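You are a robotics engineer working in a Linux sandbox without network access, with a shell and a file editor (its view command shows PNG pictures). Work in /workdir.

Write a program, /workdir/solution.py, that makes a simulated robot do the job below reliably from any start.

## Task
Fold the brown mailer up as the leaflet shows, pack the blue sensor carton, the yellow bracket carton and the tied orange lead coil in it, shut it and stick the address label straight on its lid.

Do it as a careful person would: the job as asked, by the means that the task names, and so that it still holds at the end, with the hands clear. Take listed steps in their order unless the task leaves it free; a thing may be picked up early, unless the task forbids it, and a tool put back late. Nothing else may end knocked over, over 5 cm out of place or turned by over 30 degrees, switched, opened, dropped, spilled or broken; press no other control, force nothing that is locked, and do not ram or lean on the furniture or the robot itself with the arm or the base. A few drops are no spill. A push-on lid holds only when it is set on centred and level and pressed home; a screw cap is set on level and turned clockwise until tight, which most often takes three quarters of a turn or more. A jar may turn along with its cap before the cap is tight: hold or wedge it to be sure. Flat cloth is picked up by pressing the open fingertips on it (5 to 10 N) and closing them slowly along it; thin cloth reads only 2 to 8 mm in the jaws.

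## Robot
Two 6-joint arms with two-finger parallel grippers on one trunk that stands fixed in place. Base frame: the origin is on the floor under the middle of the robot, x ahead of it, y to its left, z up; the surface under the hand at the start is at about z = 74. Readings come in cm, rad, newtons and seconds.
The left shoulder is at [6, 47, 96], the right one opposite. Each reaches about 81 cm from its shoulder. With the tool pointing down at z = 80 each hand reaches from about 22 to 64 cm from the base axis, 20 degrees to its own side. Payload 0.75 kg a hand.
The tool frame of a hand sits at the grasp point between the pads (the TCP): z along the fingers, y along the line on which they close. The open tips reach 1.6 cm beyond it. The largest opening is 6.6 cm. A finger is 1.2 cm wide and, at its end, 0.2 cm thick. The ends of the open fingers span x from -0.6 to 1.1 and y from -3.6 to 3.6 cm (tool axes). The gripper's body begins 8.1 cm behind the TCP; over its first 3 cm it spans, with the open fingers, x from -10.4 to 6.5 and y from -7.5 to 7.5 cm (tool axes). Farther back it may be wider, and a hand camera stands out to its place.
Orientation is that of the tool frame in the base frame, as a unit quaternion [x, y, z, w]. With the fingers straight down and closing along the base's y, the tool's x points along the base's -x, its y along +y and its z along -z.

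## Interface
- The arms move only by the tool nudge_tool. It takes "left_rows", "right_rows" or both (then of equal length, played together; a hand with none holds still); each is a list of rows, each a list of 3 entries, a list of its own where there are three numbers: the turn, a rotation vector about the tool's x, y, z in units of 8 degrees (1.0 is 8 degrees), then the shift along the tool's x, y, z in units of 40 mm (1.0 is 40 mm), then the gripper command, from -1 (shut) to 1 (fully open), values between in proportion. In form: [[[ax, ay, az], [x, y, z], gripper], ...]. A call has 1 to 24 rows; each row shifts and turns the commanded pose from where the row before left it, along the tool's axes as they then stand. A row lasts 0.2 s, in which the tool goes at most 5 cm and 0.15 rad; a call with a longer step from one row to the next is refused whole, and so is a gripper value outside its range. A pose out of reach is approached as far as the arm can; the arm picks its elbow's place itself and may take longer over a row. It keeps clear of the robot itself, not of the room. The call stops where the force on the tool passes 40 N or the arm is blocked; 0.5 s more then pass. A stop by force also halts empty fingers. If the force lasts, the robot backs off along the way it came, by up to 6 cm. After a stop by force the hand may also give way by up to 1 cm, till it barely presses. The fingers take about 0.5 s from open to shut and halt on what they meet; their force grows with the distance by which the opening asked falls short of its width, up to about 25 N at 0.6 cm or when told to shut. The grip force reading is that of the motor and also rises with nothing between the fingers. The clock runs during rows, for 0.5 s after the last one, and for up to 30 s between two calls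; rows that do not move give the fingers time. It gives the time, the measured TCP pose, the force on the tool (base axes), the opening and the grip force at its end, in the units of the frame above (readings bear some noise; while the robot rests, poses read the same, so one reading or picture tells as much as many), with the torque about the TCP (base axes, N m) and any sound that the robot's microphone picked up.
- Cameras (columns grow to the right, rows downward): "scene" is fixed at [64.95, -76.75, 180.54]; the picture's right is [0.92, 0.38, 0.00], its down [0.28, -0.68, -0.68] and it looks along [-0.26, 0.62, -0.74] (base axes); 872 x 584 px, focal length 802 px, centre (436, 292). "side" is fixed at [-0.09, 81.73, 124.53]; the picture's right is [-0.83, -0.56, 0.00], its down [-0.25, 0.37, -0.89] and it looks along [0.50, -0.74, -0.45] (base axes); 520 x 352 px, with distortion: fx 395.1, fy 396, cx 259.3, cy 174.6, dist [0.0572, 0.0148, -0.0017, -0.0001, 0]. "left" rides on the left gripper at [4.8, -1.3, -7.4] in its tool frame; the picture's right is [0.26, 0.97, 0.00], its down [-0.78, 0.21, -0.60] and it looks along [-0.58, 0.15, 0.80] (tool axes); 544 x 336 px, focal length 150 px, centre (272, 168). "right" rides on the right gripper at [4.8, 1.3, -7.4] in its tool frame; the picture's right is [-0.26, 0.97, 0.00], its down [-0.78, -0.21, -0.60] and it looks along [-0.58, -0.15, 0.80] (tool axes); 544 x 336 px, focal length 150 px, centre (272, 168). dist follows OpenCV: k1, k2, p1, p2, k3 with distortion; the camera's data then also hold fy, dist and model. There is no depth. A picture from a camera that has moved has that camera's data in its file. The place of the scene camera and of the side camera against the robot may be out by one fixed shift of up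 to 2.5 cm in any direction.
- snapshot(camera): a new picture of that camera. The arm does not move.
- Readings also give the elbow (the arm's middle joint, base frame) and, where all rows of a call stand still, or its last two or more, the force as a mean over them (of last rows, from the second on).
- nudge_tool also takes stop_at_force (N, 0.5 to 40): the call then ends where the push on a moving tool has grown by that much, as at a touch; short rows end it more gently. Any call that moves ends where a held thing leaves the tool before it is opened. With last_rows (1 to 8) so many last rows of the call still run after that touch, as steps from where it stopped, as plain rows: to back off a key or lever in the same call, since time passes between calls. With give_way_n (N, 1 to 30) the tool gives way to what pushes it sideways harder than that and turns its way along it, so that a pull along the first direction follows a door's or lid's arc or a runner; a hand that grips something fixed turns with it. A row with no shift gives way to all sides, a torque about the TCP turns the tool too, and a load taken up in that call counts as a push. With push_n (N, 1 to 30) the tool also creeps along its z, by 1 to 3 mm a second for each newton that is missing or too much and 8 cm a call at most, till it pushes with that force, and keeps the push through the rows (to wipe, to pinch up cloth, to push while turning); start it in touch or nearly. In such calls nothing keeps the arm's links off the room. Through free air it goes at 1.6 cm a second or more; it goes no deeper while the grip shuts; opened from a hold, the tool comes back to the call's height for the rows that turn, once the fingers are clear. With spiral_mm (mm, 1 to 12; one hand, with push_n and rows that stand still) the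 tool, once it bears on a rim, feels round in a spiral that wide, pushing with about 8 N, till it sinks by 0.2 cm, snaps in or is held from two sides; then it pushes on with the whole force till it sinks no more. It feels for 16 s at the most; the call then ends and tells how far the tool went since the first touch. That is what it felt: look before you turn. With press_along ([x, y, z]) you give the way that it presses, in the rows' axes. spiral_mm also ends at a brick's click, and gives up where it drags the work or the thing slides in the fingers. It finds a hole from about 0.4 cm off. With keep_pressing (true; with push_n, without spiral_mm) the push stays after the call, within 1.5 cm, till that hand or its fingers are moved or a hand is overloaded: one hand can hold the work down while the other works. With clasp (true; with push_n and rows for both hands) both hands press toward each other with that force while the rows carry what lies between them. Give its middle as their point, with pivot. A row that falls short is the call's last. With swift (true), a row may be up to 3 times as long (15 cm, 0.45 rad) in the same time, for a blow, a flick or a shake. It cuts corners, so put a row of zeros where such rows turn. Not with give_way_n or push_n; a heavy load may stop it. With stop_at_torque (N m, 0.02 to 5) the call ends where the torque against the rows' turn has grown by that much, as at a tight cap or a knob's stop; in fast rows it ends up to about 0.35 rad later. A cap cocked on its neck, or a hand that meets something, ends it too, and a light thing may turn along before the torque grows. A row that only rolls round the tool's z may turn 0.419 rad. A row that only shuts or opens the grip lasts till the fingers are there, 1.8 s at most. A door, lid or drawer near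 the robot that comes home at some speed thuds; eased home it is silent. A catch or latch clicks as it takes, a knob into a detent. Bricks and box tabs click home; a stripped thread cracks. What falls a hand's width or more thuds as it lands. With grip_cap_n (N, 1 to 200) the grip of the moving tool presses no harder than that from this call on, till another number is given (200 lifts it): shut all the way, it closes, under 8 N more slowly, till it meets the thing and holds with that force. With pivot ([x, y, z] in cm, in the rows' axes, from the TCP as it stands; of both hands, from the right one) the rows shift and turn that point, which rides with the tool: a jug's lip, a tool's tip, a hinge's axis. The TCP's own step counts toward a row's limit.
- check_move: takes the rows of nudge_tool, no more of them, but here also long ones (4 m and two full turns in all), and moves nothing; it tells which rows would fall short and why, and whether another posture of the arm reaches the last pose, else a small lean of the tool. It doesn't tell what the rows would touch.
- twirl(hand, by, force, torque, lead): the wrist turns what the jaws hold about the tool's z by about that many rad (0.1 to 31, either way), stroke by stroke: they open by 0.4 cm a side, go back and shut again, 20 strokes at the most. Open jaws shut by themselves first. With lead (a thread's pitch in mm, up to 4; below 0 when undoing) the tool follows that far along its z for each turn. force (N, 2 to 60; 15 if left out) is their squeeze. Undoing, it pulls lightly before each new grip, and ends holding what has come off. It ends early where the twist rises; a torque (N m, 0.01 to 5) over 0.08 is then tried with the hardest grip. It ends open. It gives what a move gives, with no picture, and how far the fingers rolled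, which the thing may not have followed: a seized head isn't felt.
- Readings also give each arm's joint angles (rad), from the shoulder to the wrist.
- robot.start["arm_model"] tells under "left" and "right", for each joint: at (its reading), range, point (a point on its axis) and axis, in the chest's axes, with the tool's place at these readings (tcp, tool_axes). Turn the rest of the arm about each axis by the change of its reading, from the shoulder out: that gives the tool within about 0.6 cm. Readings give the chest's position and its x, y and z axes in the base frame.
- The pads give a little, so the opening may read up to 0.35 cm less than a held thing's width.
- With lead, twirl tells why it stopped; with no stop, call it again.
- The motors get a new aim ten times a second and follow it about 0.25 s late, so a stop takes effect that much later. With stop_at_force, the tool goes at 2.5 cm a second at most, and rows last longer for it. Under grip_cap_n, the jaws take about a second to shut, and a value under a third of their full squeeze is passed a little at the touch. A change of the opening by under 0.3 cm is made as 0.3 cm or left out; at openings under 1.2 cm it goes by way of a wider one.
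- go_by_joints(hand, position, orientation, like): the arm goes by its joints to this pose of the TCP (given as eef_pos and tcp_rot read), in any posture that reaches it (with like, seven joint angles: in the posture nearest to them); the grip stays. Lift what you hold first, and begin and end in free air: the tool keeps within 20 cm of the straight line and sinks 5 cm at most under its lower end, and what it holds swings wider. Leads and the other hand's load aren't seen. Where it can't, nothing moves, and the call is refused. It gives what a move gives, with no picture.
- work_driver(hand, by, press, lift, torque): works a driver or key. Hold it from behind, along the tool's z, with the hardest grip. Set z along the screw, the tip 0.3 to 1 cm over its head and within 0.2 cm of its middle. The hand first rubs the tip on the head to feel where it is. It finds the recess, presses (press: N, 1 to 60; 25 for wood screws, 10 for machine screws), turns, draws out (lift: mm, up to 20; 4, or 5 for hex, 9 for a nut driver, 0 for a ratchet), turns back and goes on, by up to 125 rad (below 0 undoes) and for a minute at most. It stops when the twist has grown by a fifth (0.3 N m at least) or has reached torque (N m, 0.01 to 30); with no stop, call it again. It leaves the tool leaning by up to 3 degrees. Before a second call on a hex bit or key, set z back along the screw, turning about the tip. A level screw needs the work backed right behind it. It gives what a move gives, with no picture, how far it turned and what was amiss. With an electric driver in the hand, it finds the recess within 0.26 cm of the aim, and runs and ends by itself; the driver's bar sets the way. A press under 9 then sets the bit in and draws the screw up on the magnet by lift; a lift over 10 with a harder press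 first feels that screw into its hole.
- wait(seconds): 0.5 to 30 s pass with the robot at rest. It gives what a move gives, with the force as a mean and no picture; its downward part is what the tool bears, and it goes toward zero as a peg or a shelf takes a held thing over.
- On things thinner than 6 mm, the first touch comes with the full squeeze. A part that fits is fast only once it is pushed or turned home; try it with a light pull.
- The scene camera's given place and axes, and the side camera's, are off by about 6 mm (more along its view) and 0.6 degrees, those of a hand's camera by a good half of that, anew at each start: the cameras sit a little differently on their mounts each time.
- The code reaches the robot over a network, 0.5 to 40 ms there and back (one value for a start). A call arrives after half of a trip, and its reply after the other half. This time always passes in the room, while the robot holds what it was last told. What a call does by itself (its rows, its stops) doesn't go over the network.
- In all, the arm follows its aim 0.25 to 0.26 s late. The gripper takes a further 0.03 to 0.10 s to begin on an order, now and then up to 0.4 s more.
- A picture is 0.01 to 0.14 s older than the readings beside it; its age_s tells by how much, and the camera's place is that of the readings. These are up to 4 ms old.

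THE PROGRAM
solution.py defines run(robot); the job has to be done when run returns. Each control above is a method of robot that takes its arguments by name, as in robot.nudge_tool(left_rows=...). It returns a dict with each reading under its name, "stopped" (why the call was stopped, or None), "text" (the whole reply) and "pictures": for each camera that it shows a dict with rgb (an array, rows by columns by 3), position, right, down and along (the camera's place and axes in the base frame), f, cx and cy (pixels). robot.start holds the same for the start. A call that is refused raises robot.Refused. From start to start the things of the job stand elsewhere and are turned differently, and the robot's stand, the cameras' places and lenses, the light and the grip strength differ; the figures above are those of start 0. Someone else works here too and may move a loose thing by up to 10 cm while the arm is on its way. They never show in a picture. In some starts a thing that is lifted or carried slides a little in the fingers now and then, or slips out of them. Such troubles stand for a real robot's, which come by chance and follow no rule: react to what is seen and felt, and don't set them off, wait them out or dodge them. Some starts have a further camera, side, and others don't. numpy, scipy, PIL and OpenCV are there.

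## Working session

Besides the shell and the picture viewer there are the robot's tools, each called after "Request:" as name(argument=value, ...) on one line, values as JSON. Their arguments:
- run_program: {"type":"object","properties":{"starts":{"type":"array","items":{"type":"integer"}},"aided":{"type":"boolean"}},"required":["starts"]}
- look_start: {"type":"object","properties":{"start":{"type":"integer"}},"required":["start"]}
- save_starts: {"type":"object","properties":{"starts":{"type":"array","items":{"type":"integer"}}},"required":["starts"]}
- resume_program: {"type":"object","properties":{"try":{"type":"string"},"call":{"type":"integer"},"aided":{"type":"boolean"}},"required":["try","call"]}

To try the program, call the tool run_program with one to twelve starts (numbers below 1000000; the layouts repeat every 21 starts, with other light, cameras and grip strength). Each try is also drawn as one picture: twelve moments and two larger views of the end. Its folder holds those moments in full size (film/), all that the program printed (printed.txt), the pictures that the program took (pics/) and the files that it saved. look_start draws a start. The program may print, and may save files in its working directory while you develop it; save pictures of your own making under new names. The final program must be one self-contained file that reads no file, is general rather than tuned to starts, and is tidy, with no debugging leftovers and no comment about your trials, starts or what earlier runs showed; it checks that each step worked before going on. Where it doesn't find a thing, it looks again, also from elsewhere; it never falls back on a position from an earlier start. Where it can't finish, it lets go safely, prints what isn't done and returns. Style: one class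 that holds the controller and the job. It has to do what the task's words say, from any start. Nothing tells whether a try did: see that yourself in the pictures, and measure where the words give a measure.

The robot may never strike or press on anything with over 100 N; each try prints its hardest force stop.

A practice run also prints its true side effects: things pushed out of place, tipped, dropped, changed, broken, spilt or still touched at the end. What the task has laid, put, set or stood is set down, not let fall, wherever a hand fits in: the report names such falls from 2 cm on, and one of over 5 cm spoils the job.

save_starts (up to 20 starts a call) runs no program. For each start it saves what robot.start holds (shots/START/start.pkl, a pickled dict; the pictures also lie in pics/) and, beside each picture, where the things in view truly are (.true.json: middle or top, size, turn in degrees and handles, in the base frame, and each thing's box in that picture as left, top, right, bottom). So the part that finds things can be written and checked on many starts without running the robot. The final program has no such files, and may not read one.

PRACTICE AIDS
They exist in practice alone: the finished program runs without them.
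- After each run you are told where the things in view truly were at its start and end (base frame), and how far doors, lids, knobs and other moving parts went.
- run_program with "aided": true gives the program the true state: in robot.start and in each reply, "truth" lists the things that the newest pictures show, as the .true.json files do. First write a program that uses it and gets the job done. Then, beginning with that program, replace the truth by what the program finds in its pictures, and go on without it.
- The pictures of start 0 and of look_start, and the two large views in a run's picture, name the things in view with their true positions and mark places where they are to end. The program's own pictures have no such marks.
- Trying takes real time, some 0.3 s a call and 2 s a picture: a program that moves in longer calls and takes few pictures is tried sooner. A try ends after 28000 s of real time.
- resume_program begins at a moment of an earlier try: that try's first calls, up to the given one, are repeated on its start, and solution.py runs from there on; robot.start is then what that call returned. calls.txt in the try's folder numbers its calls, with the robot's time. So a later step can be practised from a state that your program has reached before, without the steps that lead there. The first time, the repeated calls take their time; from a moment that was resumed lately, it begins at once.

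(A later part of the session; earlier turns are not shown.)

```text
truly, at the end (base frame, cm): brown mailer middle [40.3, 4.9, 74.1], turned -88.0 degrees; blue sensor carton middle [40.8, 10.7, 75.2], turned -179.0 degrees; brown mailer inside top [40.7, 4.9, 74.3], turned -88.0 degrees; yellow bracket carton middle [41.8, 5.7, 75.2], turned -179.0 degrees; tied orange lead coil middle [39.3, -0.5, 75.1], turned 56.0 degrees; address label middle [40.6, 2.8, 79.9], turned -90.0 degrees; brown mailer left wall top middle [40.0, 13.9, 80.0], turned to 80.7 degrees (shut 90.0, open 0.0); brown mailer left outer wall middle [40.0, 14.2, 77.1], turned to 89.6 degrees (shut 90.0, open 0.0); brown mailer left lid wing middle [40.1, 13.1, 77.6], turned to 88.9 degrees (shut 90.0, open 0.0); brown mailer left inner wall middle [40.0, 13.5, 77.2], turned to 98.5 degrees (shut 90.0, open 0.0); brown mailer right wall top middle [40.6, -4.1, 79.9], turned to 93.4 degrees (shut 90.0, open 0.0); brown mailer left back ear middle [43.1, 14.0, 76.9], turned to 89.5 degrees (shut 90.0, open 0.0); label feeder middle [44.2, -36.2, 77.7], turned -60.0 degrees; brown mailer right front ear middle [37.4, -4.2, 76.9], turned to 89.5 degrees (shut 90.0, open 0.0); brown mailer right outer wall middle [40.6, -4.5, 77.1], turned to 89.5 degrees (shut 90.0, open 0.0); brown mailer right lid wing middle [40.6, -3.4, 77.6], turned to 88.9 degrees (shut 90.0, open 0.0)
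truly, parts that move: brown mailer right back ear turns from 90 (shut) to 0 (open) degrees: 0 at the start, -75.6 to 148.5 on the way, 89.5 at the end; brown mailer back wall turns from 90 (shut) to 0 (open) degrees: -0 at the start, -0 to 161.4 on the way, 91.1 at the end; brown mailer right outer wall turns from 90 (shut) to 0 (open) degrees: -0 at the start, -6.7 to 90.4 on the way, 89.5 at the end; brown mailer right wall top turns from 90 (shut) to 0 (open) degrees: 0 at the start, -0.3 to 99.3 on the way, 93.4 at the end; brown mailer right lid wing turns from 90 (shut) to 0 (open) degrees: 0 at the start, 0 to 98.5 on the way, 88.9 at the end; brown mailer lid turns from 90 (shut) to 0 (open) degrees: -0 at the start, -0.4 to 91.4 on the way, 91.3 at the end; brown mailer right inner wall turns from 90 (shut) to 0 (open) degrees: 0 at the start, 0 to 110.4 on the way, 85.9 at the end; brown mailer right front ear turns from 90 (shut) to 0 (open) degrees: -0 at the start, -33.1 to 153 on the way, 89.5 at the end

start 77: the program ran to its end; ended at 792 s after 434 calls; force stops 0; side effects: none; picture: runs/086_start77/film.png
truly, at the start (base frame, cm): brown mailer middle [36.5, 6.1, 74.1], turned -99.0 degrees; blue sensor carton middle [53.2, 41.8, 74.9], turned -97.0 degrees; brown mailer inside top [36.9, 6.0, 74.3], turned -99.0 degrees; yellow bracket carton middle [58.0, 26.7, 74.9], turned -71.0 degrees; tied orange lead coil middle [40.7, 35.4, 74.8], turned -57.0 degrees; address label middle [42.0, -38.3, 81.5], turned -86.0 degrees; brown mailer right outer wall middle [34.7, -6.0, 74.1], turned to -0.0 degrees (shut 90.0, open 0.0); brown mailer right wall top middle [34.2, -9.2, 74.1], turned to 0.0 degrees (shut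 90.0, open 0.0); brown mailer right front ear middle [26.5, -4.0, 74.1], turned to -0.0 degrees (shut 90.0, open 0.0); brown mailer right inner wall middle [33.7, -12.4, 74.1], turned to 0.0 degrees (shut 90.0, open 0.0); brown mailer left inner wall middle [39.4, 24.5, 74.1], turned to 0.0 degrees (shut 90.0, open 0.0); brown mailer right back ear middle [43.1, -6.6, 74.1], turned to 0.0 degrees (shut 90.0, open 0.0); brown mailer left wall top middle [38.9, 21.4, 74.1], turned to 0.0 degrees (shut 90.0, open 0.0); brown mailer front wall middle [28.1, 7.4, 74.1], turned to 0.0 degrees (shut 90.0, open 0.0); brown mailer left outer wall middle [38.4, 18.2, 74.1], turned to -0.0 degrees (shut 90.0, open 0.0); brown mailer back wall middle [45.0, 4.8, 74.1], turned to -0.0 degrees (shut 90.0, open 0.0)
truly, at the end (base frame, cm): brown mailer middle [41.2, 4.6, 74.1], turned -87.0 degrees; blue sensor carton middle [41.9, 10.0, 75.2], turned -177.0 degrees; brown mailer inside top [41.6, 4.7, 74.3], turned -87.0 degrees; yellow bracket carton middle [43.0, 5.6, 75.2], turned 0.0 degrees; tied orange lead coil middle [39.9, 0.2, 75.1], turned 18.0 degrees; address label middle [41.8, 2.6, 79.9], turned -89.0 degrees; brown mailer left wall top middle [40.7, 13.7, 80.0], turned to 81.0 degrees (shut 90.0, open 0.0); brown mailer left front ear middle [37.5, 13.5, 76.9], turned to 89.5 degrees (shut 90.0, open 0.0); brown mailer left outer wall middle [40.7, 14.0, 77.1], turned to 89.6 degrees (shut 90.0, open 0.0); brown mailer left lid wing middle [40.8, 12.9, 77.6], turned to 88.9 degrees (shut 90.0, open 0.0); brown mailer left inner wall middle [40.7, 13.3, 77.2], turned to 98.2 degrees (shut 90.0, open 0.0); brown mailer right wall top middle [41.6, -4.4, 79.9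], turned to 92.9 degrees (shut 90.0, open 0.0); brown mailer left back ear middle [43.8, 13.8, 76.9], turned to 89.5 degrees (shut 90.0, open 0.0); brown mailer right front ear middle [38.4, -4.5, 76.9], turned to 89.5 degrees (shut 90.0, open 0.0); brown mailer right outer wall middle [41.6, -4.7, 77.1], turned to 89.5 degrees (shut 90.0, open 0.0); brown mailer right lid wing middle [41.6, -3.6, 77.6], turned to 88.9 degrees (shut 90.0, open 0.0)
truly, parts that move: brown mailer right outer wall turns from 90 (shut) to 0 (open) degrees: -0 at the start, -6.7 to 90.5 on the way, 89.5 at the end; brown mailer right wall top turns from 90 (shut) to 0 (open) degrees: 0 at the start, -0.3 to 99.5 on the way, 92.9 at the end; brown mailer right front ear turns from 90 (shut) to 0 (open) degrees: -0 at the start, -35.4 to 152.2 on the way, 89.5 at the end; brown mailer right inner wall turns from 90 (shut) to 0 (open) degrees: 0 at the start, 0 to 109.7 on the way, 86.4 at the end; brown mailer left inner wall turns from 90 (shut) to 0 (open) degrees: 0 at the start, 0 to 111.6 on the way, 98.2 at the end; brown mailer right back ear turns from 90 (shut) to 0 (open) degrees: 0 at the start, -75.2 to 147.4 on the way, 89.5 at the end; brown mailer left wall top turns from 90 (shut) to 0 (open) degrees: 0 at the start, -0.4 to 98.6 on the way, 81 at the end; brown mailer front wall turns from 90 (shut) to 0 (open) degrees: 0 at the start, 0 to 150.1 on the way, 89.4 at the end

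start 78: the program ran to its end; ended at 866 s after 468 calls; force stops 0; side effects: none; picture: runs/086_start78/film.png
truly, at the start (base frame, cm): brown mailer middle [31.0, 4.3, 74.1], turned -69.0 degrees; blue sensor carton middle [32.7, 34.2, 74.9], turned -121.0 degrees; brown mailer inside top [31.4, 4.5, 74.3], turned -69.0 degrees; yellow bracket carton middle [51.8, 28.0, 74.9], turned 145.0 degrees; tied orange lead coil middle [43.7, 48.5, 74.8], turned 16.0 degrees; address label middle [33.6, -33.0, 81.5], turned -97.0 degrees; brown mailer right outer wall middle [35.4, -7.1, 74.1], turned to -0.0 degrees (shut 90.0, open 0.0); brown mailer right wall top middle [36.6, -10.1, 74.1], turned to 0.0 degrees (shut 90.0, open 0.0); brown mailer right back ear middle [43.0, -3.3, 74.1], turned to 0.0 degrees (shut 90.0, open 0.0); brown mailer right inner wall middle [37.8, -13.0, 74.1], turned to 0.0 degrees (shut 90.0, open 0.0); brown mailer right front ear middle [27.3, -9.4, 74.1], turned to -0.0 degrees (shut 90.0, open 0.0); brown mailer back wall middle [39.0, 7.5, 74.1], turned to -0.0 degrees (shut 90.0, open 0.0); brown mailer front wall middle [23.0, 1.2, 74.1], turned to 0.0 degrees (shut 90.0, open 0.0); brown mailer right lid wing middle [50.6, 0.9, 74.1], turned to 0.0 degrees (shut 90.0, open 0.0); brown mailer lid middle [46.8, 10.5, 74.1], turned to -0.0 degrees (shut 90.0, open 0.0); brown mailer left lid wing middle [43.1, 20.2, 74.1], turned to 0.0 degrees (shut 90.0, open 0.0)
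truly, at the end (base frame, cm): brown mailer middle [41.4, 6.1, 74.1], turned -91.0 degrees; blue sensor carton middle [42.4, 11.8, 75.2], turned -1.0 degrees; brown mailer inside top [41.8, 6.1, 74.3], turned -91.0 degrees; yellow bracket carton middle [43.2, 6.9, 75.2], turned -179.0 degrees; tied orange lead coil middle [40.3, 1.5, 75.1], turned -33.0 degrees; address label middle [41.8, 3.8, 79.9], turned -93.0 degrees; label feeder middle [37.9, -33.5, 77.7], turned -97.0 degrees; brown mailer left wall top middle [41.6, 15.1, 80.0], turned to 81.1 degrees (shut 90.0, open 0.0); brown mailer left front ear middle [38.4, 15.2, 76.9], turned to 89.5 degrees (shut 90.0, open 0.0); brown mailer left outer wall middle [41.6, 15.5, 77.1], turned to 89.6 degrees (shut 90.0, open 0.0); brown mailer left lid wing middle [41.6, 14.3, 77.6], turned to 88.9 degrees (shut 90.0, open 0.0); brown mailer left inner wall middle [41.6, 14.8, 77.2], turned to 98.1 degrees (shut 90.0, open 0.0); brown mailer right wall top middle [41.2, -2.9, 79.9], turned to 93.9 degrees (shut 90.0, open 0.0); brown mailer left back ear middle [44.7, 15.0, 76.9], turned to 89.5 degrees (shut 90.0, open 0.0); brown mailer right front ear middle [38.0, -2.8, 76.9], turned to 89.5 degrees (shut 90.0, open 0.0); brown mailer right outer wall middle [41.2, -3.2, 77.1], turned to 89.5 degrees (shut 90.0, open 0.0)
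truly, parts that move: brown mailer right outer wall turns from 90 (shut) to 0 (open) degrees: -0 at the start, -5.6 to 90.4 on the way, 89.5 at the end; brown mailer right wall top turns from 90 (shut) to 0 (open) degrees: 0 at the start, -0.3 to 98.8 on the way, 93.9 at the end; brown mailer right back ear turns from 90 (shut) to 0 (open) degrees: 0 at the start, -72.8 to 149 on the way, 89.5 at the end; brown mailer right inner wall turns from 90 (shut) to 0 (open) degrees: 0 at the start, 0 to 106.9 on the way, 85.4 at the end; brown mailer right front ear turns from 90 (shut) to 0 (open) degrees: -0 at the start, -32.8 to 147.7 on the way, 89.5 at the end; brown mailer back wall turns from 90 (shut) to 0 (open) degrees: -0 at the start, -0 to 160.6 on the way, 91 at the end; brown mailer front wall turns from 90 (shut) to 0 (open) degrees: 0 at the start, 0 to 149.5 on the way, 89.3 at the end; brown mailer right lid wing turns from 90 (shut) to 0 (open) degrees: 0 at the start, 0 to 92.8 on the way, 88.9 at the end

start 79: the program ran to its end; ended at 916 s after 510 calls; force stops 0; side effects: none; picture: runs/086_start79/film.png
truly, at the start (base frame, cm): brown mailer middle [38.9, -1.1, 74.1], turned -164.0 degrees; blue sensor carton middle [40.3, 22.1, 74.9], turned 158.0 degrees; brown mailer inside top [39.0, -1.5, 74.3], turned -164.0 degrees; yellow bracket carton middle [55.7, 27.4, 74.9], turned 52.0 degrees; tied orange lead coil middle [71.6, 29.4, 74.8], turned -39.0 degrees; address label middle [38.4, -39.5, 81.5], turned -104.0 degrees; brown mailer right back ear middle [30.1, -12.3, 74.1], turned to 0.0 degrees (shut 90.0, open 0.0); brown mailer back wall middle [41.2, -9.3, 74.1], turned to -0.0 degrees (shut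 90.0, open 0.0); brown mailer right outer wall middle [27.1, -4.4, 74.1], turned to -0.0 degrees (shut 90.0, open 0.0); brown mailer right lid wing middle [33.6, -20.3, 74.1], turned to 0.0 degrees (shut 90.0, open 0.0); brown mailer right wall top middle [24.0, -5.3, 74.1], turned to -0.0 degrees (shut 90.0, open 0.0); brown mailer lid middle [43.5, -17.4, 74.1], turned to -0.0 degrees (shut 90.0, open 0.0); brown mailer right inner wall middle [20.9, -6.2, 74.1], turned to -0.0 degrees (shut 90.0, open 0.0); brown mailer front wall middle [36.5, 7.1, 74.1], turned to 0.0 degrees (shut 90.0, open 0.0); brown mailer right front ear middle [25.5, 3.9, 74.1], turned to -0.0 degrees (shut 90.0, open 0.0); brown mailer left front ear middle [47.6, 10.2, 74.1], turned to -0.0 degrees (shut 90.0, open 0.0)
truly, at the end (base frame, cm): brown mailer middle [40.8, 5.8, 74.1], turned -90.0 degrees; blue sensor carton middle [41.5, 11.3, 75.2], turned -2.0 degrees; brown mailer inside top [41.2, 5.8, 74.3], turned -90.0 degrees; yellow bracket carton middle [42.5, 6.5, 75.2], turned 178.0 degrees; tied orange lead coil middle [39.5, 0.5, 75.1], turned 22.0 degrees; address label middle [41.4, 3.3, 79.9], turned -92.0 degrees; brown mailer left wall top middle [40.8, 14.8, 80.0], turned to 82.2 degrees (shut 90.0, open 0.0); brown mailer left front ear middle [37.6, 14.8, 76.9], turned to 89.5 degrees (shut 90.0, open 0.0); brown mailer left outer wall middle [40.8, 15.1, 77.1], turned to 89.6 degrees (shut 90.0, open 0.0); brown mailer left lid wing middle [40.9, 14.0, 77.6], turned to 88.9 degrees (shut 90.0, open 0.0); brown mailer left inner wall middle [40.8, 14.4, 77.2], turned to 97.0 degrees (shut 90.0, open 0.0); brown mailer left back ear middle [43.9, 14.8, 76.9],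 turned to 89.5 degrees (shut 90.0, open 0.0); brown mailer right wall top middle [40.8, -3.2, 80.0], turned to 85.6 degrees (shut 90.0, open 0.0); brown mailer right front ear middle [37.6, -3.2, 76.9], turned to 89.5 degrees (shut 90.0, open 0.0); brown mailer right outer wall middle [40.8, -3.6, 77.1], turned to 89.5 degrees (shut 90.0, open 0.0); label feeder middle [42.6, -40.6, 77.7], turned -104.0 degrees
truly, parts that move: brown mailer right back ear turns from 90 (shut) to 0 (open) degrees: 0 at the start, -75 to 146.3 on the way, 89.5 at the end; brown mailer back wall turns from 90 (shut) to 0 (open) degrees: -0 at the start, -0 to 161.3 on the way, 91 at the end; brown mailer right outer wall turns from 90 (shut) to 0 (open) degrees: -0 at the start, -8.6 to 90.4 on the way, 89.5 at the end; brown mailer right lid wing turns from 90 (shut) to 0 (open) degrees: 0 at the start, 0 to 94.6 on the way, 88.9 at the end; brown mailer right wall top turns from 90 (shut) to 0 (open) degrees: -0 at the start, -0.3 to 99.8 on the way, 85.6 at the end; brown mailer lid turns from 90 (shut) to 0 (open) degrees: -0 at the start, -1.1 to 91.4 on the way, 91.4 at the end; brown mailer right inner wall turns from 90 (shut) to 0 (open) degrees: -0 at the start, -0 to 110.1 on the way, 93.7 at the end; brown mailer front wall turns from 90 (shut) to 0 (open) degrees: 0 at the start, -0.1 to 90.1 on the way, 89.3 at the end

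start 80: the program ran to its end; ended at 800 s after 439 calls; force stops 0; side effects: none; picture: runs/086_start80/film.png
truly, at the start (base frame, cm): brown mailer middle [34.4, 3.7, 74.1], turned -70.0 degrees; blue sensor carton middle [29.4, 38.1, 74.9], turned 10.0 degrees; brown mailer inside top [34.8, 3.9, 74.3], turned -70.0 degrees; yellow bracket carton middle [45.1, 34.3, 74.9], turned 33.0 degrees; tied orange lead coil middle [55.9, 27.4, 74.8], turned -127.0 degrees; address label middle [49.5, -32.8, 81.5], turned -90.0 degrees; brown mailer right outer wall middle [38.7, -7.8, 74.1], turned to -0.0 degrees (shut 90.0, open 0.0); brown mailer right front ear middle [30.5, -10.0, 74.1], turned to -0.0 degrees (shut 90.0, open 0.0); brown mailer right wall top middle [39.8, -10.8, 74.1], turned to 0.0 degrees (shut 90.0, open 0.0); brown mailer right inner wall middle [40.9, -13.8, 74.1], turned to 0.0 degrees (shut 90.0, open 0.0); brown mailer front wall middle [26.4, 0.8, 74.1], turned to 0.0 degrees (shut 90.0, open 0.0); brown mailer right back ear middle [46.3, -4.1, 74.1], turned to 0.0 degrees (shut 90.0, open 0.0); brown mailer back wall middle [42.4, 6.7, 74.1], turned to -0.0 degrees (shut 90.0, open 0.0); brown mailer left inner wall middle [27.9, 21.2, 74.1], turned to 0.0 degrees (shut 90.0, open 0.0); brown mailer left back ear middle [38.3, 17.4, 74.1], turned to 0.0 degrees (shut 90.0, open 0.0); brown mailer left wall top middle [29.0, 18.2, 74.1], turned to 0.0 degrees (shut 90.0, open 0.0)
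truly, at the end (base frame, cm): brown mailer middle [40.6, 5.3, 74.1], turned -90.0 degrees; blue sensor carton middle [41.3, 11.0, 75.2], turned -180.0 degrees; brown mailer inside top [41.0, 5.3, 74.3], turned -90.0 degrees; yellow bracket carton middle [42.2, 6.0, 75.2], turned 2.0 degrees; tied orange lead coil middle [39.5, 0.4, 75.1], turned -124.0 degrees; address label middle [41.0, 3.1, 79.9], turned -92.0 degrees; brown mailer left wall top middle [40.6, 14.3, 80.0], turned to 80.8 degrees (shut 90.0, open 0.0); brown mailer left front ear middle [37.4, 14.3, 76.9], turned to 89.5 degrees (shut 90.0, open 0.0); brown mailer left outer wall middle [40.6, 14.7, 77.1], turned to 89.6 degrees (shut 90.0, open 0.0); brown mailer left lid wing middle [40.7, 13.5, 77.6], turned to 88.9 degrees (shut 90.0, open 0.0); brown mailer left inner wall middle [40.6, 13.9, 77.2], turned to 98.4 degrees (shut 90.0, open 0.0); brown mailer right wall top middle [40.6, -3.7, 79.9], turned to 92.4 degrees (shut 90.0, open 0.0); brown mailer left back ear middle [43.7, 14.3, 76.9], turned to 89.5 degrees (shut 90.0, open 0.0); brown mailer right front ear middle [37.4, -3.7, 76.9], turned to 89.5 degrees (shut 90.0, open 0.0); brown mailer right outer wall middle [40.6, -4.0, 77.1], turned to 89.5 degrees (shut 90.0, open 0.0); brown mailer right lid wing middle [40.7, -2.9, 77.6], turned to 88.9 degrees (shut 90.0, open 0.0)
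truly, parts that move: brown mailer right outer wall turns from 90 (shut) to 0 (open) degrees: -0 at the start, -5.9 to 90.5 on the way, 89.5 at the end; brown mailer right front ear turns from 90 (shut) to 0 (open) degrees: -0 at the start, -31.4 to 149.6 on the way, 89.5 at the end; brown mailer right wall top turns from 90 (shut) to 0 (open) degrees: 0 at the start, -0.3 to 99.4 on the way, 92.4 at the end; brown mailer right inner wall turns from 90 (shut) to 0 (open) degrees: 0 at the start, 0 to 110.4 on the way, 86.9 at the end; brown mailer front wall turns from 90 (shut) to 0 (open) degrees: 0 at the start, 0 to 149.2 on the way, 89.3 at the end; brown mailer right back ear turns from 90 (shut) to 0 (open) degrees: 0 at the start, -75 to 148.7 on the way, 89.5 at the end; brown mailer back wall turns from 90 (shut) to 0 (open) degrees: -0 at the start, -0 to 161.3 on the way, 91 at the end; brown mailer left inner wall turns from 90 (shut) to 0 (open) degrees: 0 at the start, 0 to 110.9 on the way, 98.4 at the end
```

```bash
cd /workdir; ./S 086 | cut -c1-200; grep -c OFF runs/086*/log.txt | tr '\n' ' '; sed -n '/## 10/,$p' runs/086_start82/log.txt | sed -E 's/ (fear|bear|outer|ridge|inner)[LR]=[-0-9]+(\([-0-9]+\))?//g' | cut -c1-220
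```

```text
== 086_start66 ## 12 stick the label on | DONE end t=900 calls 494  BAD=0 stops=1
== 086_start73 ## 12 stick the label on | DONE end t=894 calls 507  BAD=0 stops=0
== 086_start74 ## 12 stick the label on | DONE end t=895 calls 506  BAD=2 stops=1
== 086_start75 ## 12 stick the label on | DONE end t=874 calls 485  BAD=0 stops=1
== 086_start76 ## 12 stick the label on | DONE end t=819 calls 448  BAD=0 stops=0
== 086_start77 ## 12 stick the label on | DONE end t=792 calls 434  BAD=0 stops=0
== 086_start78 ## 12 stick the label on | DONE end t=866 calls 468  BAD=0 stops=3
== 086_start79 ## 12 stick the label on | DONE end t=916 calls 510  BAD=0 stops=1
== 086_start80 ## 12 stick the label on | DONE end t=800 calls 439  BAD=0 stops=0
== 086_start82 ## 12 stick the label on | end t=927 calls 546  BAD=1 stops=1
EXC 1765:experiment 1653:stick_label raise RuntimeError('the label is not seen straight on the lid') RuntimeError: the label is not seen straight on the lid
runs/086_start66/log.txt:0 runs/086_start73/log.txt:0 runs/086_start74/log.txt:0 runs/086_start75/log.txt:0 runs/086_start76/log.txt:0 runs/086_start77/log.txt:0 runs/086_start78/log.txt:0 runs/086_start79/log.txt:1 runs/086_start80/log.txt:0 runs/086_start82/log.txt:0 ## 10 crease the tuck
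 look pic76 l ok 313 0.50 [ 39.6   3.3 -89.1] err [ 0.1  0.1 -0.1] front=89 back=90
 look pic77 r ok 355 0.50 [ 39.6   3.3 -89.1] err [ 0.1  0.1 -0.1] front=89 back=90
  408 t=686 tuck l tip [-0.9  5.3 18.8] err [ 0.1 -0.6 -1.1] F [2. 3. 0.] gap 0.19 24.0
  410 t=694 cranked l tip [-0.8  2.  16.8] err [ 0.2 -0.9 -0.5] F [ 1. -1. 13.] gap 0.22 24.2
 #411 pic78  TRUE [39.1, 3.2] -89.0  lid=6 tuck=78
== ck s11 414 t=700
## 11 shut the lid
  416 t=706 wings l tip [-11.2   5.7  13.2] err [ 0.  -0.  -0.6] F [ 2.  2. -0.] gap 0.19 24.0
  416 t=706 wings r tip [11.1  5.8 11.5] err [-0.1  0.  -0.1] F [-4.  5. -0.] gap 0.19 24.2
 #418 pic79 square TRUE [39.2, 3.0] -86.0  lid=-2 tuck=34 wingL=88 wingR=96
  419 t=714 lowered l tip [-8.4 -2.3  8.2] err [-0.3  0.1 -0.3] F [ 2. -0.  5.] gap 0.22 23.7
  419 t=714 lowered r tip [ 7.3 -0.4  7.3] err [-0.7  0.3  0.2] F [-0. -1.  2.] gap 0.22 23.5
 look pic80 r ok 302 0.75 [ 39.9   4.  -87.1] err [ 0.1  0.6 -0.1] front=89(89) back=89 lid=54(50) tuck=32(34) wingL=90(89) wingR=90(88)
== ck lowered 422 t=722
  425 t=727 land r tip [7.5 1.2 5.9] err [0.  0.2 0.4] F [ 4. -0.  6.] gap 6.56 0.0
  426 t=729 pinned r tip [7.5 1.3 5.7] err [-0.1  0.  -0.1] F [ 1. -2. 17.] gap 5.35 0.0
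 #429 pic83  TRUE [40.0, 4.4] -87.0  wingL=92 wingR=94
 look pic84 l ok 311 0.50 [ 40.1   4.4 -87. ] err [ 0.1  0.  -0. ] front=89(90) back=90(91) lid=52(50) tuck=32(34) wingL=90 wingR=90(93)
== ck wings 432 t=735
!!! stopped in row 14 (left hand): the held thing left the tool; the commanded pose is now the measured one []
  436 t=747 wedge l tip [-0.1 -5.   6.5] err [ 0.8 -0.9  0.7] F [-0. -4.  6.] gap 4.0 2.9
 #437 pic85  TRUE [40.8, 4.3] -90.0  lid=69 tuck=92 wingL=88 wingR=91
== ck entered 437 t=747
  439 t=752 down l tip [-0.1 -2.6  6.6] err [ 0.2 -0.1  0.3] F [1. 1. 3.] gap 6.02 0.6
 #442 pic88 down TRUE [41.8, 3.9] -92.0  lid=85 tuck=50 wingR=89
 look pic89 l ok 337 0.50 [ 41.5   3.9 -91.5] err [-0.   0.   0.5] front=89 back=90 lid=63 tuck=51 wingL=90(88) wingR=90(88)
 look pic90 r ok 351 0.25 [ 41.7   4.1 -91.1] err [0.2 0.2 0.9] front=89 back=90 lid=63 tuck=51 wingL=90(88) wingR=90(88)
 #449 pic93  TRUE [41.5, 3.9] -92.0  wingL=88 wingR=88
 look pic94 r ok 317 0.50 [ 41.7   4.1 -91.1] err [0.2 0.2 0.9] front=89 back=90 lid=64 tuck=51 wingL=90(88) wingR=90(88)
== ck lowered 451 t=759
  454 t=764 land r tip [7.6 1.  5.8] err [0.  0.  0.3] F [ 2. -3.  3.] gap 6.59 0.1
  455 t=766 pinned r tip [7.6 1.1 5.7] err [-0.1  0.   0. ] F [-5. -0. 15.] gap 5.35 0.0
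 #458 pic97  TRUE [41.6, 4.6] -92.0  lid=62 tuck=50 wingR=88
 look pic98 l ok 313 0.50 [ 41.7   4.7 -91.8] err [0.1 0.1 0.2] front=89(90) back=90(91) lid=64(62) tuck=48(50) wingL=90 wingR=90(88)
== ck wings 460 t=767
  463 t=777 wedge l tip [ 0.1 -5.1  6.5] err [ 1.  -1.   0.7] F [-1. -4.  7.] gap 4.08 3.9
 #464 pic99  TRUE [42.2, 4.3] -95.0  lid=68 tuck=94 wingL=88 wingR=88
== ck entered 464 t=777
  466 t=782 down l tip [ 0.1 -2.6  6.6] err [ 0.3 -0.1  0.3] F [0. 1. 2.] gap 6.1 0.4
 #469 pic102 down TRUE [43.3, 3.8] -98.0  lid=85 tuck=54 wingR=89
 look pic103 l ok 344 0.50 [ 43.1   3.8 -97.7] err [0.  0.  0.3] front=89 back=90 lid=65 tuck=55 wingL=90(88) wingR=90(88)
 look pic104 r ok 363 0.50 [ 43.2   3.9 -97.5] err [0.1 0.1 0.5] front=89 back=90 lid=65 tuck=55 wingL=90(88) wingR=90(88)
 #476 pic107  TRUE [43.1, 3.8] -98.0  wingL=88 wingR=88
 look pic108 r ok 301 0.50 [ 43.3   3.9 -97.5] err [0.2 0.1 0.5] front=89 back=90 lid=66(64) tuck=55 wingL=90(88) wingR=90(88)
== ck lowered 478 t=789
  481 t=794 land r tip [7.5 1.  5.8] err [ 0.  -0.   0.3] F [ 5. -3.  3.] gap 6.59 0.0
  482 t=796 pinned r tip [7.5 1.1 5.7] err [-0.2  0.   0.1] F [-3.  0. 17.] gap 5.37 0.1
 #485 pic111  TRUE [43.3, 4.5] -98.0  lid=64 tuck=54 wingR=88
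 look pic112 l ok 318 0.50 [ 43.5   4.6 -97.8] err [0.2 0.1 0.2] front=89(91) back=90(91) lid=66(64) tuck=52(54) wingL=90 wingR=90(88)
== ck wings 487 t=797
  490 t=808 wedge l tip [ 0.2 -4.7  6.5] err [ 1.1 -0.6  0.8] F [-2. -7.  9.] gap 4.05 3.2
 #491 pic113  TRUE [44.2, 4.1] -102.0  lid=67 tuck=95 wingL=88 wingR=88
== ck entered 491 t=808
  493 t=813 down l tip [ 0.4 -2.2  6.5] err [0.4 0.  0.2] F [1. 3. 4.] gap 6.1 1.3
 #496 pic116 down TRUE [45.2, 3.2] -102.0  lid=86 tuck=52 wingR=89
 look pic117 l ok 341 0.50 [  45.1    3.4 -101.8] err [-0.   0.2  0.2] front=89 back=90 lid=67 tuck=53 wingL=90(88) wingR=90(88)
 look pic118 r ok 358 0.50 [  45.2    3.4 -101.5] err [0.1 0.2 0.5] front=89 back=90 lid=67 tuck=53 wingL=90(88) wingR=90(88)
 #503 pic121  TRUE [45.1, 3.2] -102.0  wingL=88 wingR=88
  505 t=825 pressed l tip [ 0.5 -3.2  6.6] err [0.4 0.1 0.4] F [ 1.  1. 10.] gap 0.0 18.9
 look pic122 l ok 270 0.50 [  45.2    3.5 -102. ] err [ 0.2  0.3 -0. ] front=89 back=90 lid=92 tuck=89 wingL=90(88) wingR=90(88)
== ck s12 508 t=830
## 12 stick the label on
  label [ 43.03 -33.74  82.01] -11.9 0.02
  510 label found [[[42.8, -34.0, 81.5], -102.0, 0, [81.5, 81.6]]] F [-3.  3.  0.] gap 6.59 err [ 0.2  0.1 -0.2]
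  label [ 42.84 -33.71  81.94] -12.0 0.03
  515 label pinched [[[42.8, -34.0, 81.5], -102.0, 0, [81.5, 81.6]]] F [-0.  1. -0.] gap 0.03 err [-0.2  0.1  0.1]
 look pic125 l ok 269 0.50 [  45.2    3.5 -102.1] err [ 0.2  0.3 -0.1] front=89 back=90(91) lid=93(67) tuck=89(44) wingL=90(88) wingR=90
== ck label 518 t=855
 look pic126 l ok 150 0.25 [  45.2    3.3 -101.9] err [0.2 0.1 0.1] front=89(91) back=90 lid=93(67) tuck=89(44) wingL=90(88) wingR=90(88)
  label [45.83  1.   83.92] -10.8 0.03
  522 label hover [[[45.8, 1.0, 84.0], -102.0, 31, [82.0, 86.0]]] F [ 2. -1.  1.] gap 0.0 err [-0.1  0.1 -0.2]
arm [-0.16 -6.55  2.87] 7.1446954685493305 [ 0.   -0.52 -1.11]
  523 label touch [[[45.8, 1.0, 84.0], -102.0, 31, [82.0, 86.0]]] F [ 8. -1.  3.] gap 0.0 err [-0.2  0.   0. ]
  524 label laid [[[45.8, 1.0, 84.0], -102.0, 31, [82.0, 86.0]]] F [ 6. -1.  5.] gap 0.0 err [-0.3  0.1  0.3]
  527 t=879 land l tip [2.5 3.2 6.5] err [0.2 0.3 0.8] F [-0. -0.  7.] gap 0.0 18.8
  528 label pressed [[[45.8, 1.0, 84.0], -102.0, 31, [82.0, 86.0]]] F [4. 1. 0.] gap 0.0 err [-0.2  0.1 -0.1]
== ck pressed 528 t=880
  529 label opened [[[45.8, 1.0, 84.0], -102.0, 31, [82.0, 86.0]]] F [-6. -0. -3.] gap 2.54 err [ 0.2  0.1 -0.8]
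 look pic127 l BAD 24 5.25 [  43.1    6.3 -101.9] err [ 0.6 -3.4  9.1] front=89 back=90(91) lid=93(74) tuck=89(44) wingL=90(88) wingR=90(88)
  546 label end [[[42.4, 7.7, 81.5], -112.0, 15, [80.4, 82.6]]] F [-1.  0. -1.] gap 6.59 err [0.3 0.1 0.1]
EXC File "solution.py", line 1765, in experiment File "solution.py", line 1653, in stick_label raise RuntimeError('the label is not seen straight on the lid') RuntimeError: the label is not seen straight on the lid
end t=927 calls 546
```

```bash
cd /workdir; for d in runs/08[136]*; do echo $(basename $d | sed 's/_start/_/') $(grep -m1 -A1 ' wedge ' $d/log.txt | sed -E 's/.*wedge l tip//; s/#.*TRUE//; s/wing.*//' | tr '\n' ' ') $(grep -m1 -B2 'ck wings' $d/log.txt | grep look | sed -E 's/.*(err \[[^]]*\]).*(lid=[^ ]*) (tuck=[^ ]*).*/\1 \2 \3/'); done; cat sheet.py
```

```text
081_21 [-0.9 -4.6 5.8] err [ 0.1 -0.6 -0. ] F [ 2. -0. 4.] gap 3.75 2.2 [40.5, 4.3] -88.0 lid=71 tuck=110 err [-0.3 -0.1 0.2] lid=51(48) tuck=33(36)
081_22
081_23 [-0.8 -4. 5.8] err [ 0.2 -0. 0. ] F [-1. -2. 3.] gap 3.91 1.4 [41.4, 4.3] -89.0 lid=70 tuck=115 err [ 0.3 -0.3 -0.7] lid=53(50) tuck=32(36)
081_32 [-0.7 -4.2 5.9] err [ 0.3 -0.2 0.1] F [ 2. -1. 5.] gap 3.96 1.9 [40.8, 3.4] -91.0 lid=70 tuck=112 err [ 0.1 0.3 -0.6] lid=52(49) tuck=33(35)
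081_33 [-0.6 -3.9 6.2] err [0.4 0. 0.4] F [-0. -1. 2.] gap 3.92 1.5 [41.8, 3.0] -93.0 lid=70 tuck=104 err [ 0.1 -0.4 -0.3] lid=51(48) tuck=31(33)
081_36 [-0.7 -4.1 5.9] err [ 0.3 -0.2 0. ] F [-1. -3. 4.] gap 3.77 2.6 [40.6, 4.0] -87.0 lid=72 tuck=116 err [ 0. -0.7 -1.2] lid=52(49) tuck=33(35)
081_37 [-0.8 -3.7 6.4] err [0.2 0.2 0.6] F [-2. -3. 8.] gap 3.87 4.2 [41.1, 3.5] -92.0 lid=64 tuck=119 err [-0.3 -0. 0.1] lid=50(48) tuck=32(33)
081_39 [-0.8 -4.3 6. ] err [ 0.2 -0.3 0.2] F [ 1. -2. 4.] gap 3.94 1.9 [41.6, 3.3] -89.0 lid=68 tuck=110 err [-1. 0.1 0.2] lid=51(48) tuck=30(33)
081_40 [-0.7 -4.3 6.2] err [ 0.3 -0.3 0.4] F [-0. -3. 4.] gap 3.91 0.9 [41.9, 3.9] -90.0 lid=68 tuck=110 err [ 0. 0. -0.3] lid=51(49) tuck=34(37)
081_41 [-0.5 -4. 6.2] err [ 0.5 -0. 0.4] F [ 0. -3. 4.] gap 3.84 1.2 [40.6, 3.0] -91.0 lid=68 tuck=119 err [ 0. -0.3 0. ] lid=47(44) tuck=32(32)
083_42 [-0.6 -4.1 6.1] err [ 0.4 -0.1 0.3] F [ 1. -2. 4.] gap 3.92 0.8 [41.2, 3.7] -90.0 lid=67 tuck=114 err [-0.3 -0.2 0.4] lid=48(46) tuck=32(34)
083_43 [-1. -3.8 5.7] err [ 0. 0.1 -0.1] F [ 1. -0. 4.] gap 3.77 2.7 [41.7, 5.0] -86.0 lid=70 tuck=119 err [-0.1 -0.6 -1.1] lid=52(50) tuck=37(38)
083_44 [-0.9 -4. 6.1] err [ 0.2 -0. 0.3] F [ 0. -3. 5.] gap 3.92 1.6 [40.9, 3.9] -90.0 lid=68 tuck=113 err [ 0.4 -0.3 -0.7] lid=51(47) tuck=33(36)
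083_45 [-0.6 -4.8 5.7] err [ 0.3 -0.8 -0.1] F [ 0. -3. 4.] gap 3.75 1.2 [39.7, 4.2] -89.0 lid=73 tuck=108 err [ 0.4 -0.3 -1.5] lid=52(49) tuck=30(35)
083_46
083_47 [-0.8 -4. 6. ] err [ 0.2 -0.1 0.2] F [ 2. -2. 4.] gap 3.86 3.3 [41.5, 3.1] -91.0 lid=69 tuck=110 err [-0.6 0.6 0.1] lid=51(48) tuck=31(33)
083_48 [-0.4 -4.4 6.4] err [ 0.5 -0.4 0.5] F [ 0. -1. 4.] gap 3.72 1.5 [41.5, 3.4] -89.0 lid=68 tuck=109 err [-0. -0.1 -0.6] lid=50(48) tuck=31(34)
083_49 [-0.7 -4. 6. ] err [ 0.3 -0. 0.2] F [ 0. -2. 3.] gap 3.88 1.3 [41.9, 3.2] -90.0 lid=69 tuck=117 err [0.2 0.4 0.1] lid=53(50) tuck=32(36)
083_50
083_52 [-0.2 -4.2 6.3] err [ 0.7 -0.2 0.5] F [-1. -2. 5.] gap 3.93 1.1 [41.0, 3.5] -89.0 lid=66 tuck=112 err [-0. -0.2 -0.1] lid=52(50) tuck=33(35)
086_66 [-0.7 -4.2 6. ] err [ 0.3 -0.3 0.2] F [-1. -3. 5.] gap 3.76 3.3 [40.4, 3.7] -91.0 lid=69 tuck=116 err [ 0.3 -0.1 -0.8] lid=50(49) tuck=36(34)
086_73 [-0.9 -4.3 5.9] err [ 0.1 -0.3 0.1] F [ 0. -1. 5.] gap 3.88 2.0 [40.1, 3.7] -90.0 lid=69 tuck=115 err [ 0.1 -0.1 -0.6] lid=52(50) tuck=34(36)
086_74 [-0.7 -4.2 6. ] err [ 0.3 -0.2 0.1] F [ 1. -2. 5.] gap 3.94 2.3 [41.5, 3.6] -89.0 lid=69 tuck=113 err [ 0. 0.5 -0. ] lid=51(49) tuck=34(36)
086_75 [-0.6 -3.9 6.2] err [0.4 0.1 0.4] F [-1. -3. 4.] gap 3.92 1.3 [41.3, 3.3] -93.0 lid=66 tuck=114 err [ 0.2 -0.2 -0.4] lid=45(42) tuck=35(38)
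086_76 [-0.9 -4.2 5.7] err [ 0.2 -0.2 -0.2] F [ 1. -2. 3.] gap 3.75 1.1 [41.0, 3.8] -88.0 lid=72 tuck=116 err [0.5 0.2 0.2] lid=52(49) tuck=33(37)
086_77 [-0.7 -4.2 5.8] err [ 0.3 -0.2 0. ] F [ 1. -2. 5.] gap 3.92 1.9 [41.3, 3.9] -87.0 lid=70 tuck=115 err [ 0.6 0.2 -0.3] lid=53(50) tuck=33(36)
086_78 [-0.8 -4.3 5.7] err [ 0.3 -0.2 -0. ] F [ 1. -2. 6.] gap 3.95 2.9 [41.6, 5.8] -90.0 lid=70 tuck=117 err [ 0.1 -0.6 -1.8] lid=52(49) tuck=32(37)
086_79 [-1.1 -4.2 5.6] err [-0.1 -0.2 -0.2] F [1. 0. 4.] gap 3.95 2.3 [41.3, 4.3] -89.0 lid=70 tuck=112 err [-0.2 0. 0.5] lid=50(47) tuck=33(35)
086_80 [-0.9 -4.1 5.9] err [ 0.2 -0.1 0.1] F [ 3. -0. 3.] gap 3.81 3.7 [41.4, 4.1] -89.0 lid=69 tuck=117 err [ 0.7 -0.2 -0.4] lid=51(49) tuck=34(36)
086_82 [-0.1 -5. 6.5] err [ 0.8 -0.9 0.7] F [-0. -4. 6.] gap 4.0 2.9 [40.8, 4.3] -90.0 lid=69 tuck=92 err [ 0.1 0. -0. ] lid=52(50) tuck=32(34)
import sys,glob,cv2,numpy as np
# sheet.py run cam cols scale [crop x0,y0,x1,y1 | -] [from to]
import os
if os.path.exists('/workdir/v/s.png'): os.remove('/workdir/v/s.png')
run,cam,cols,sc=sys.argv[1],sys.argv[2],int(sys.argv[3]),float(sys.argv[4])
d=sorted(glob.glob(f'/workdir/runs/*'))[-1] if run=='last' else glob.glob(f'/workdir/runs/{run}*')[0]
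fs=[f for f in sorted(glob.glob(d+'/pics/*.png')) if any(f.endswith('_'+c+'.png') for c in cam.split(','))]
num=lambda f:int(f.split('/')[-1].split('_')[0])
fs.sort(key=num)
if len(sys.argv)>6:
    if sys.argv[6][0]=='p':
        al=sorted([f for f in glob.glob(d+'/pics/*.png') if num(f)>0],key=num);a,b=map(int,sys.argv[6][1:].split('-'));fs=[f for f in al[a-1:b] if f in fs]
    elif sys.argv[6][0]=='-': fs=fs[int(sys.argv[6]):int(sys.argv[7]) if len(sys.argv)>7 else None]
    elif ',' in sys.argv[6]: fs=[f for f in fs if num(f) in map(int,sys.argv[6].split(','))]
    else: fs=[f for f in fs if int(sys.argv[6])<=num(f)<=(int(sys.argv[7]) if len(sys.argv)>7 else 1e9)]
else: fs=[f for f in fs if num(f)>0]
ims=[]
for f in fs:
    im=cv2.imread(f)
    if len(sys.argv)>5 and sys.argv[5]!='-':
        x0,y0,x1,y1=map(int,sys.argv[5].split(','));im=im[y0:y1,x0:x1]
    im=cv2.resize(im,None,fx=sc,fy=sc,interpolation=cv2.INTER_AREA if sc<1 else cv2.INTER_CUBIC)
    if ims and im.shape!=ims[0].shape: im=cv2.resize(im,ims[0].shape[1::-1],interpolation=cv2.INTER_AREA)
    im=(255*(im/255.)**0.8).astype('u1')
    cv2.putText(im,f.split('/')[-1][:-4],(3,13),0,.45,(0,255,255),1);ims.append(im)
while len(ims)%cols: ims.append(ims[0]*0)
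cv2.imwrite('/workdir/v/s.png',np.vstack([np.hstack(ims[i:i+cols]) for i in range(0,len(ims),cols)]))
print(d,len(fs))
```

```bash
cd /workdir; python3 sheet.py 086_start82 scene,left,right 3 1.0 - p84-89
```

```text
/workdir/runs/086_start82 6
```

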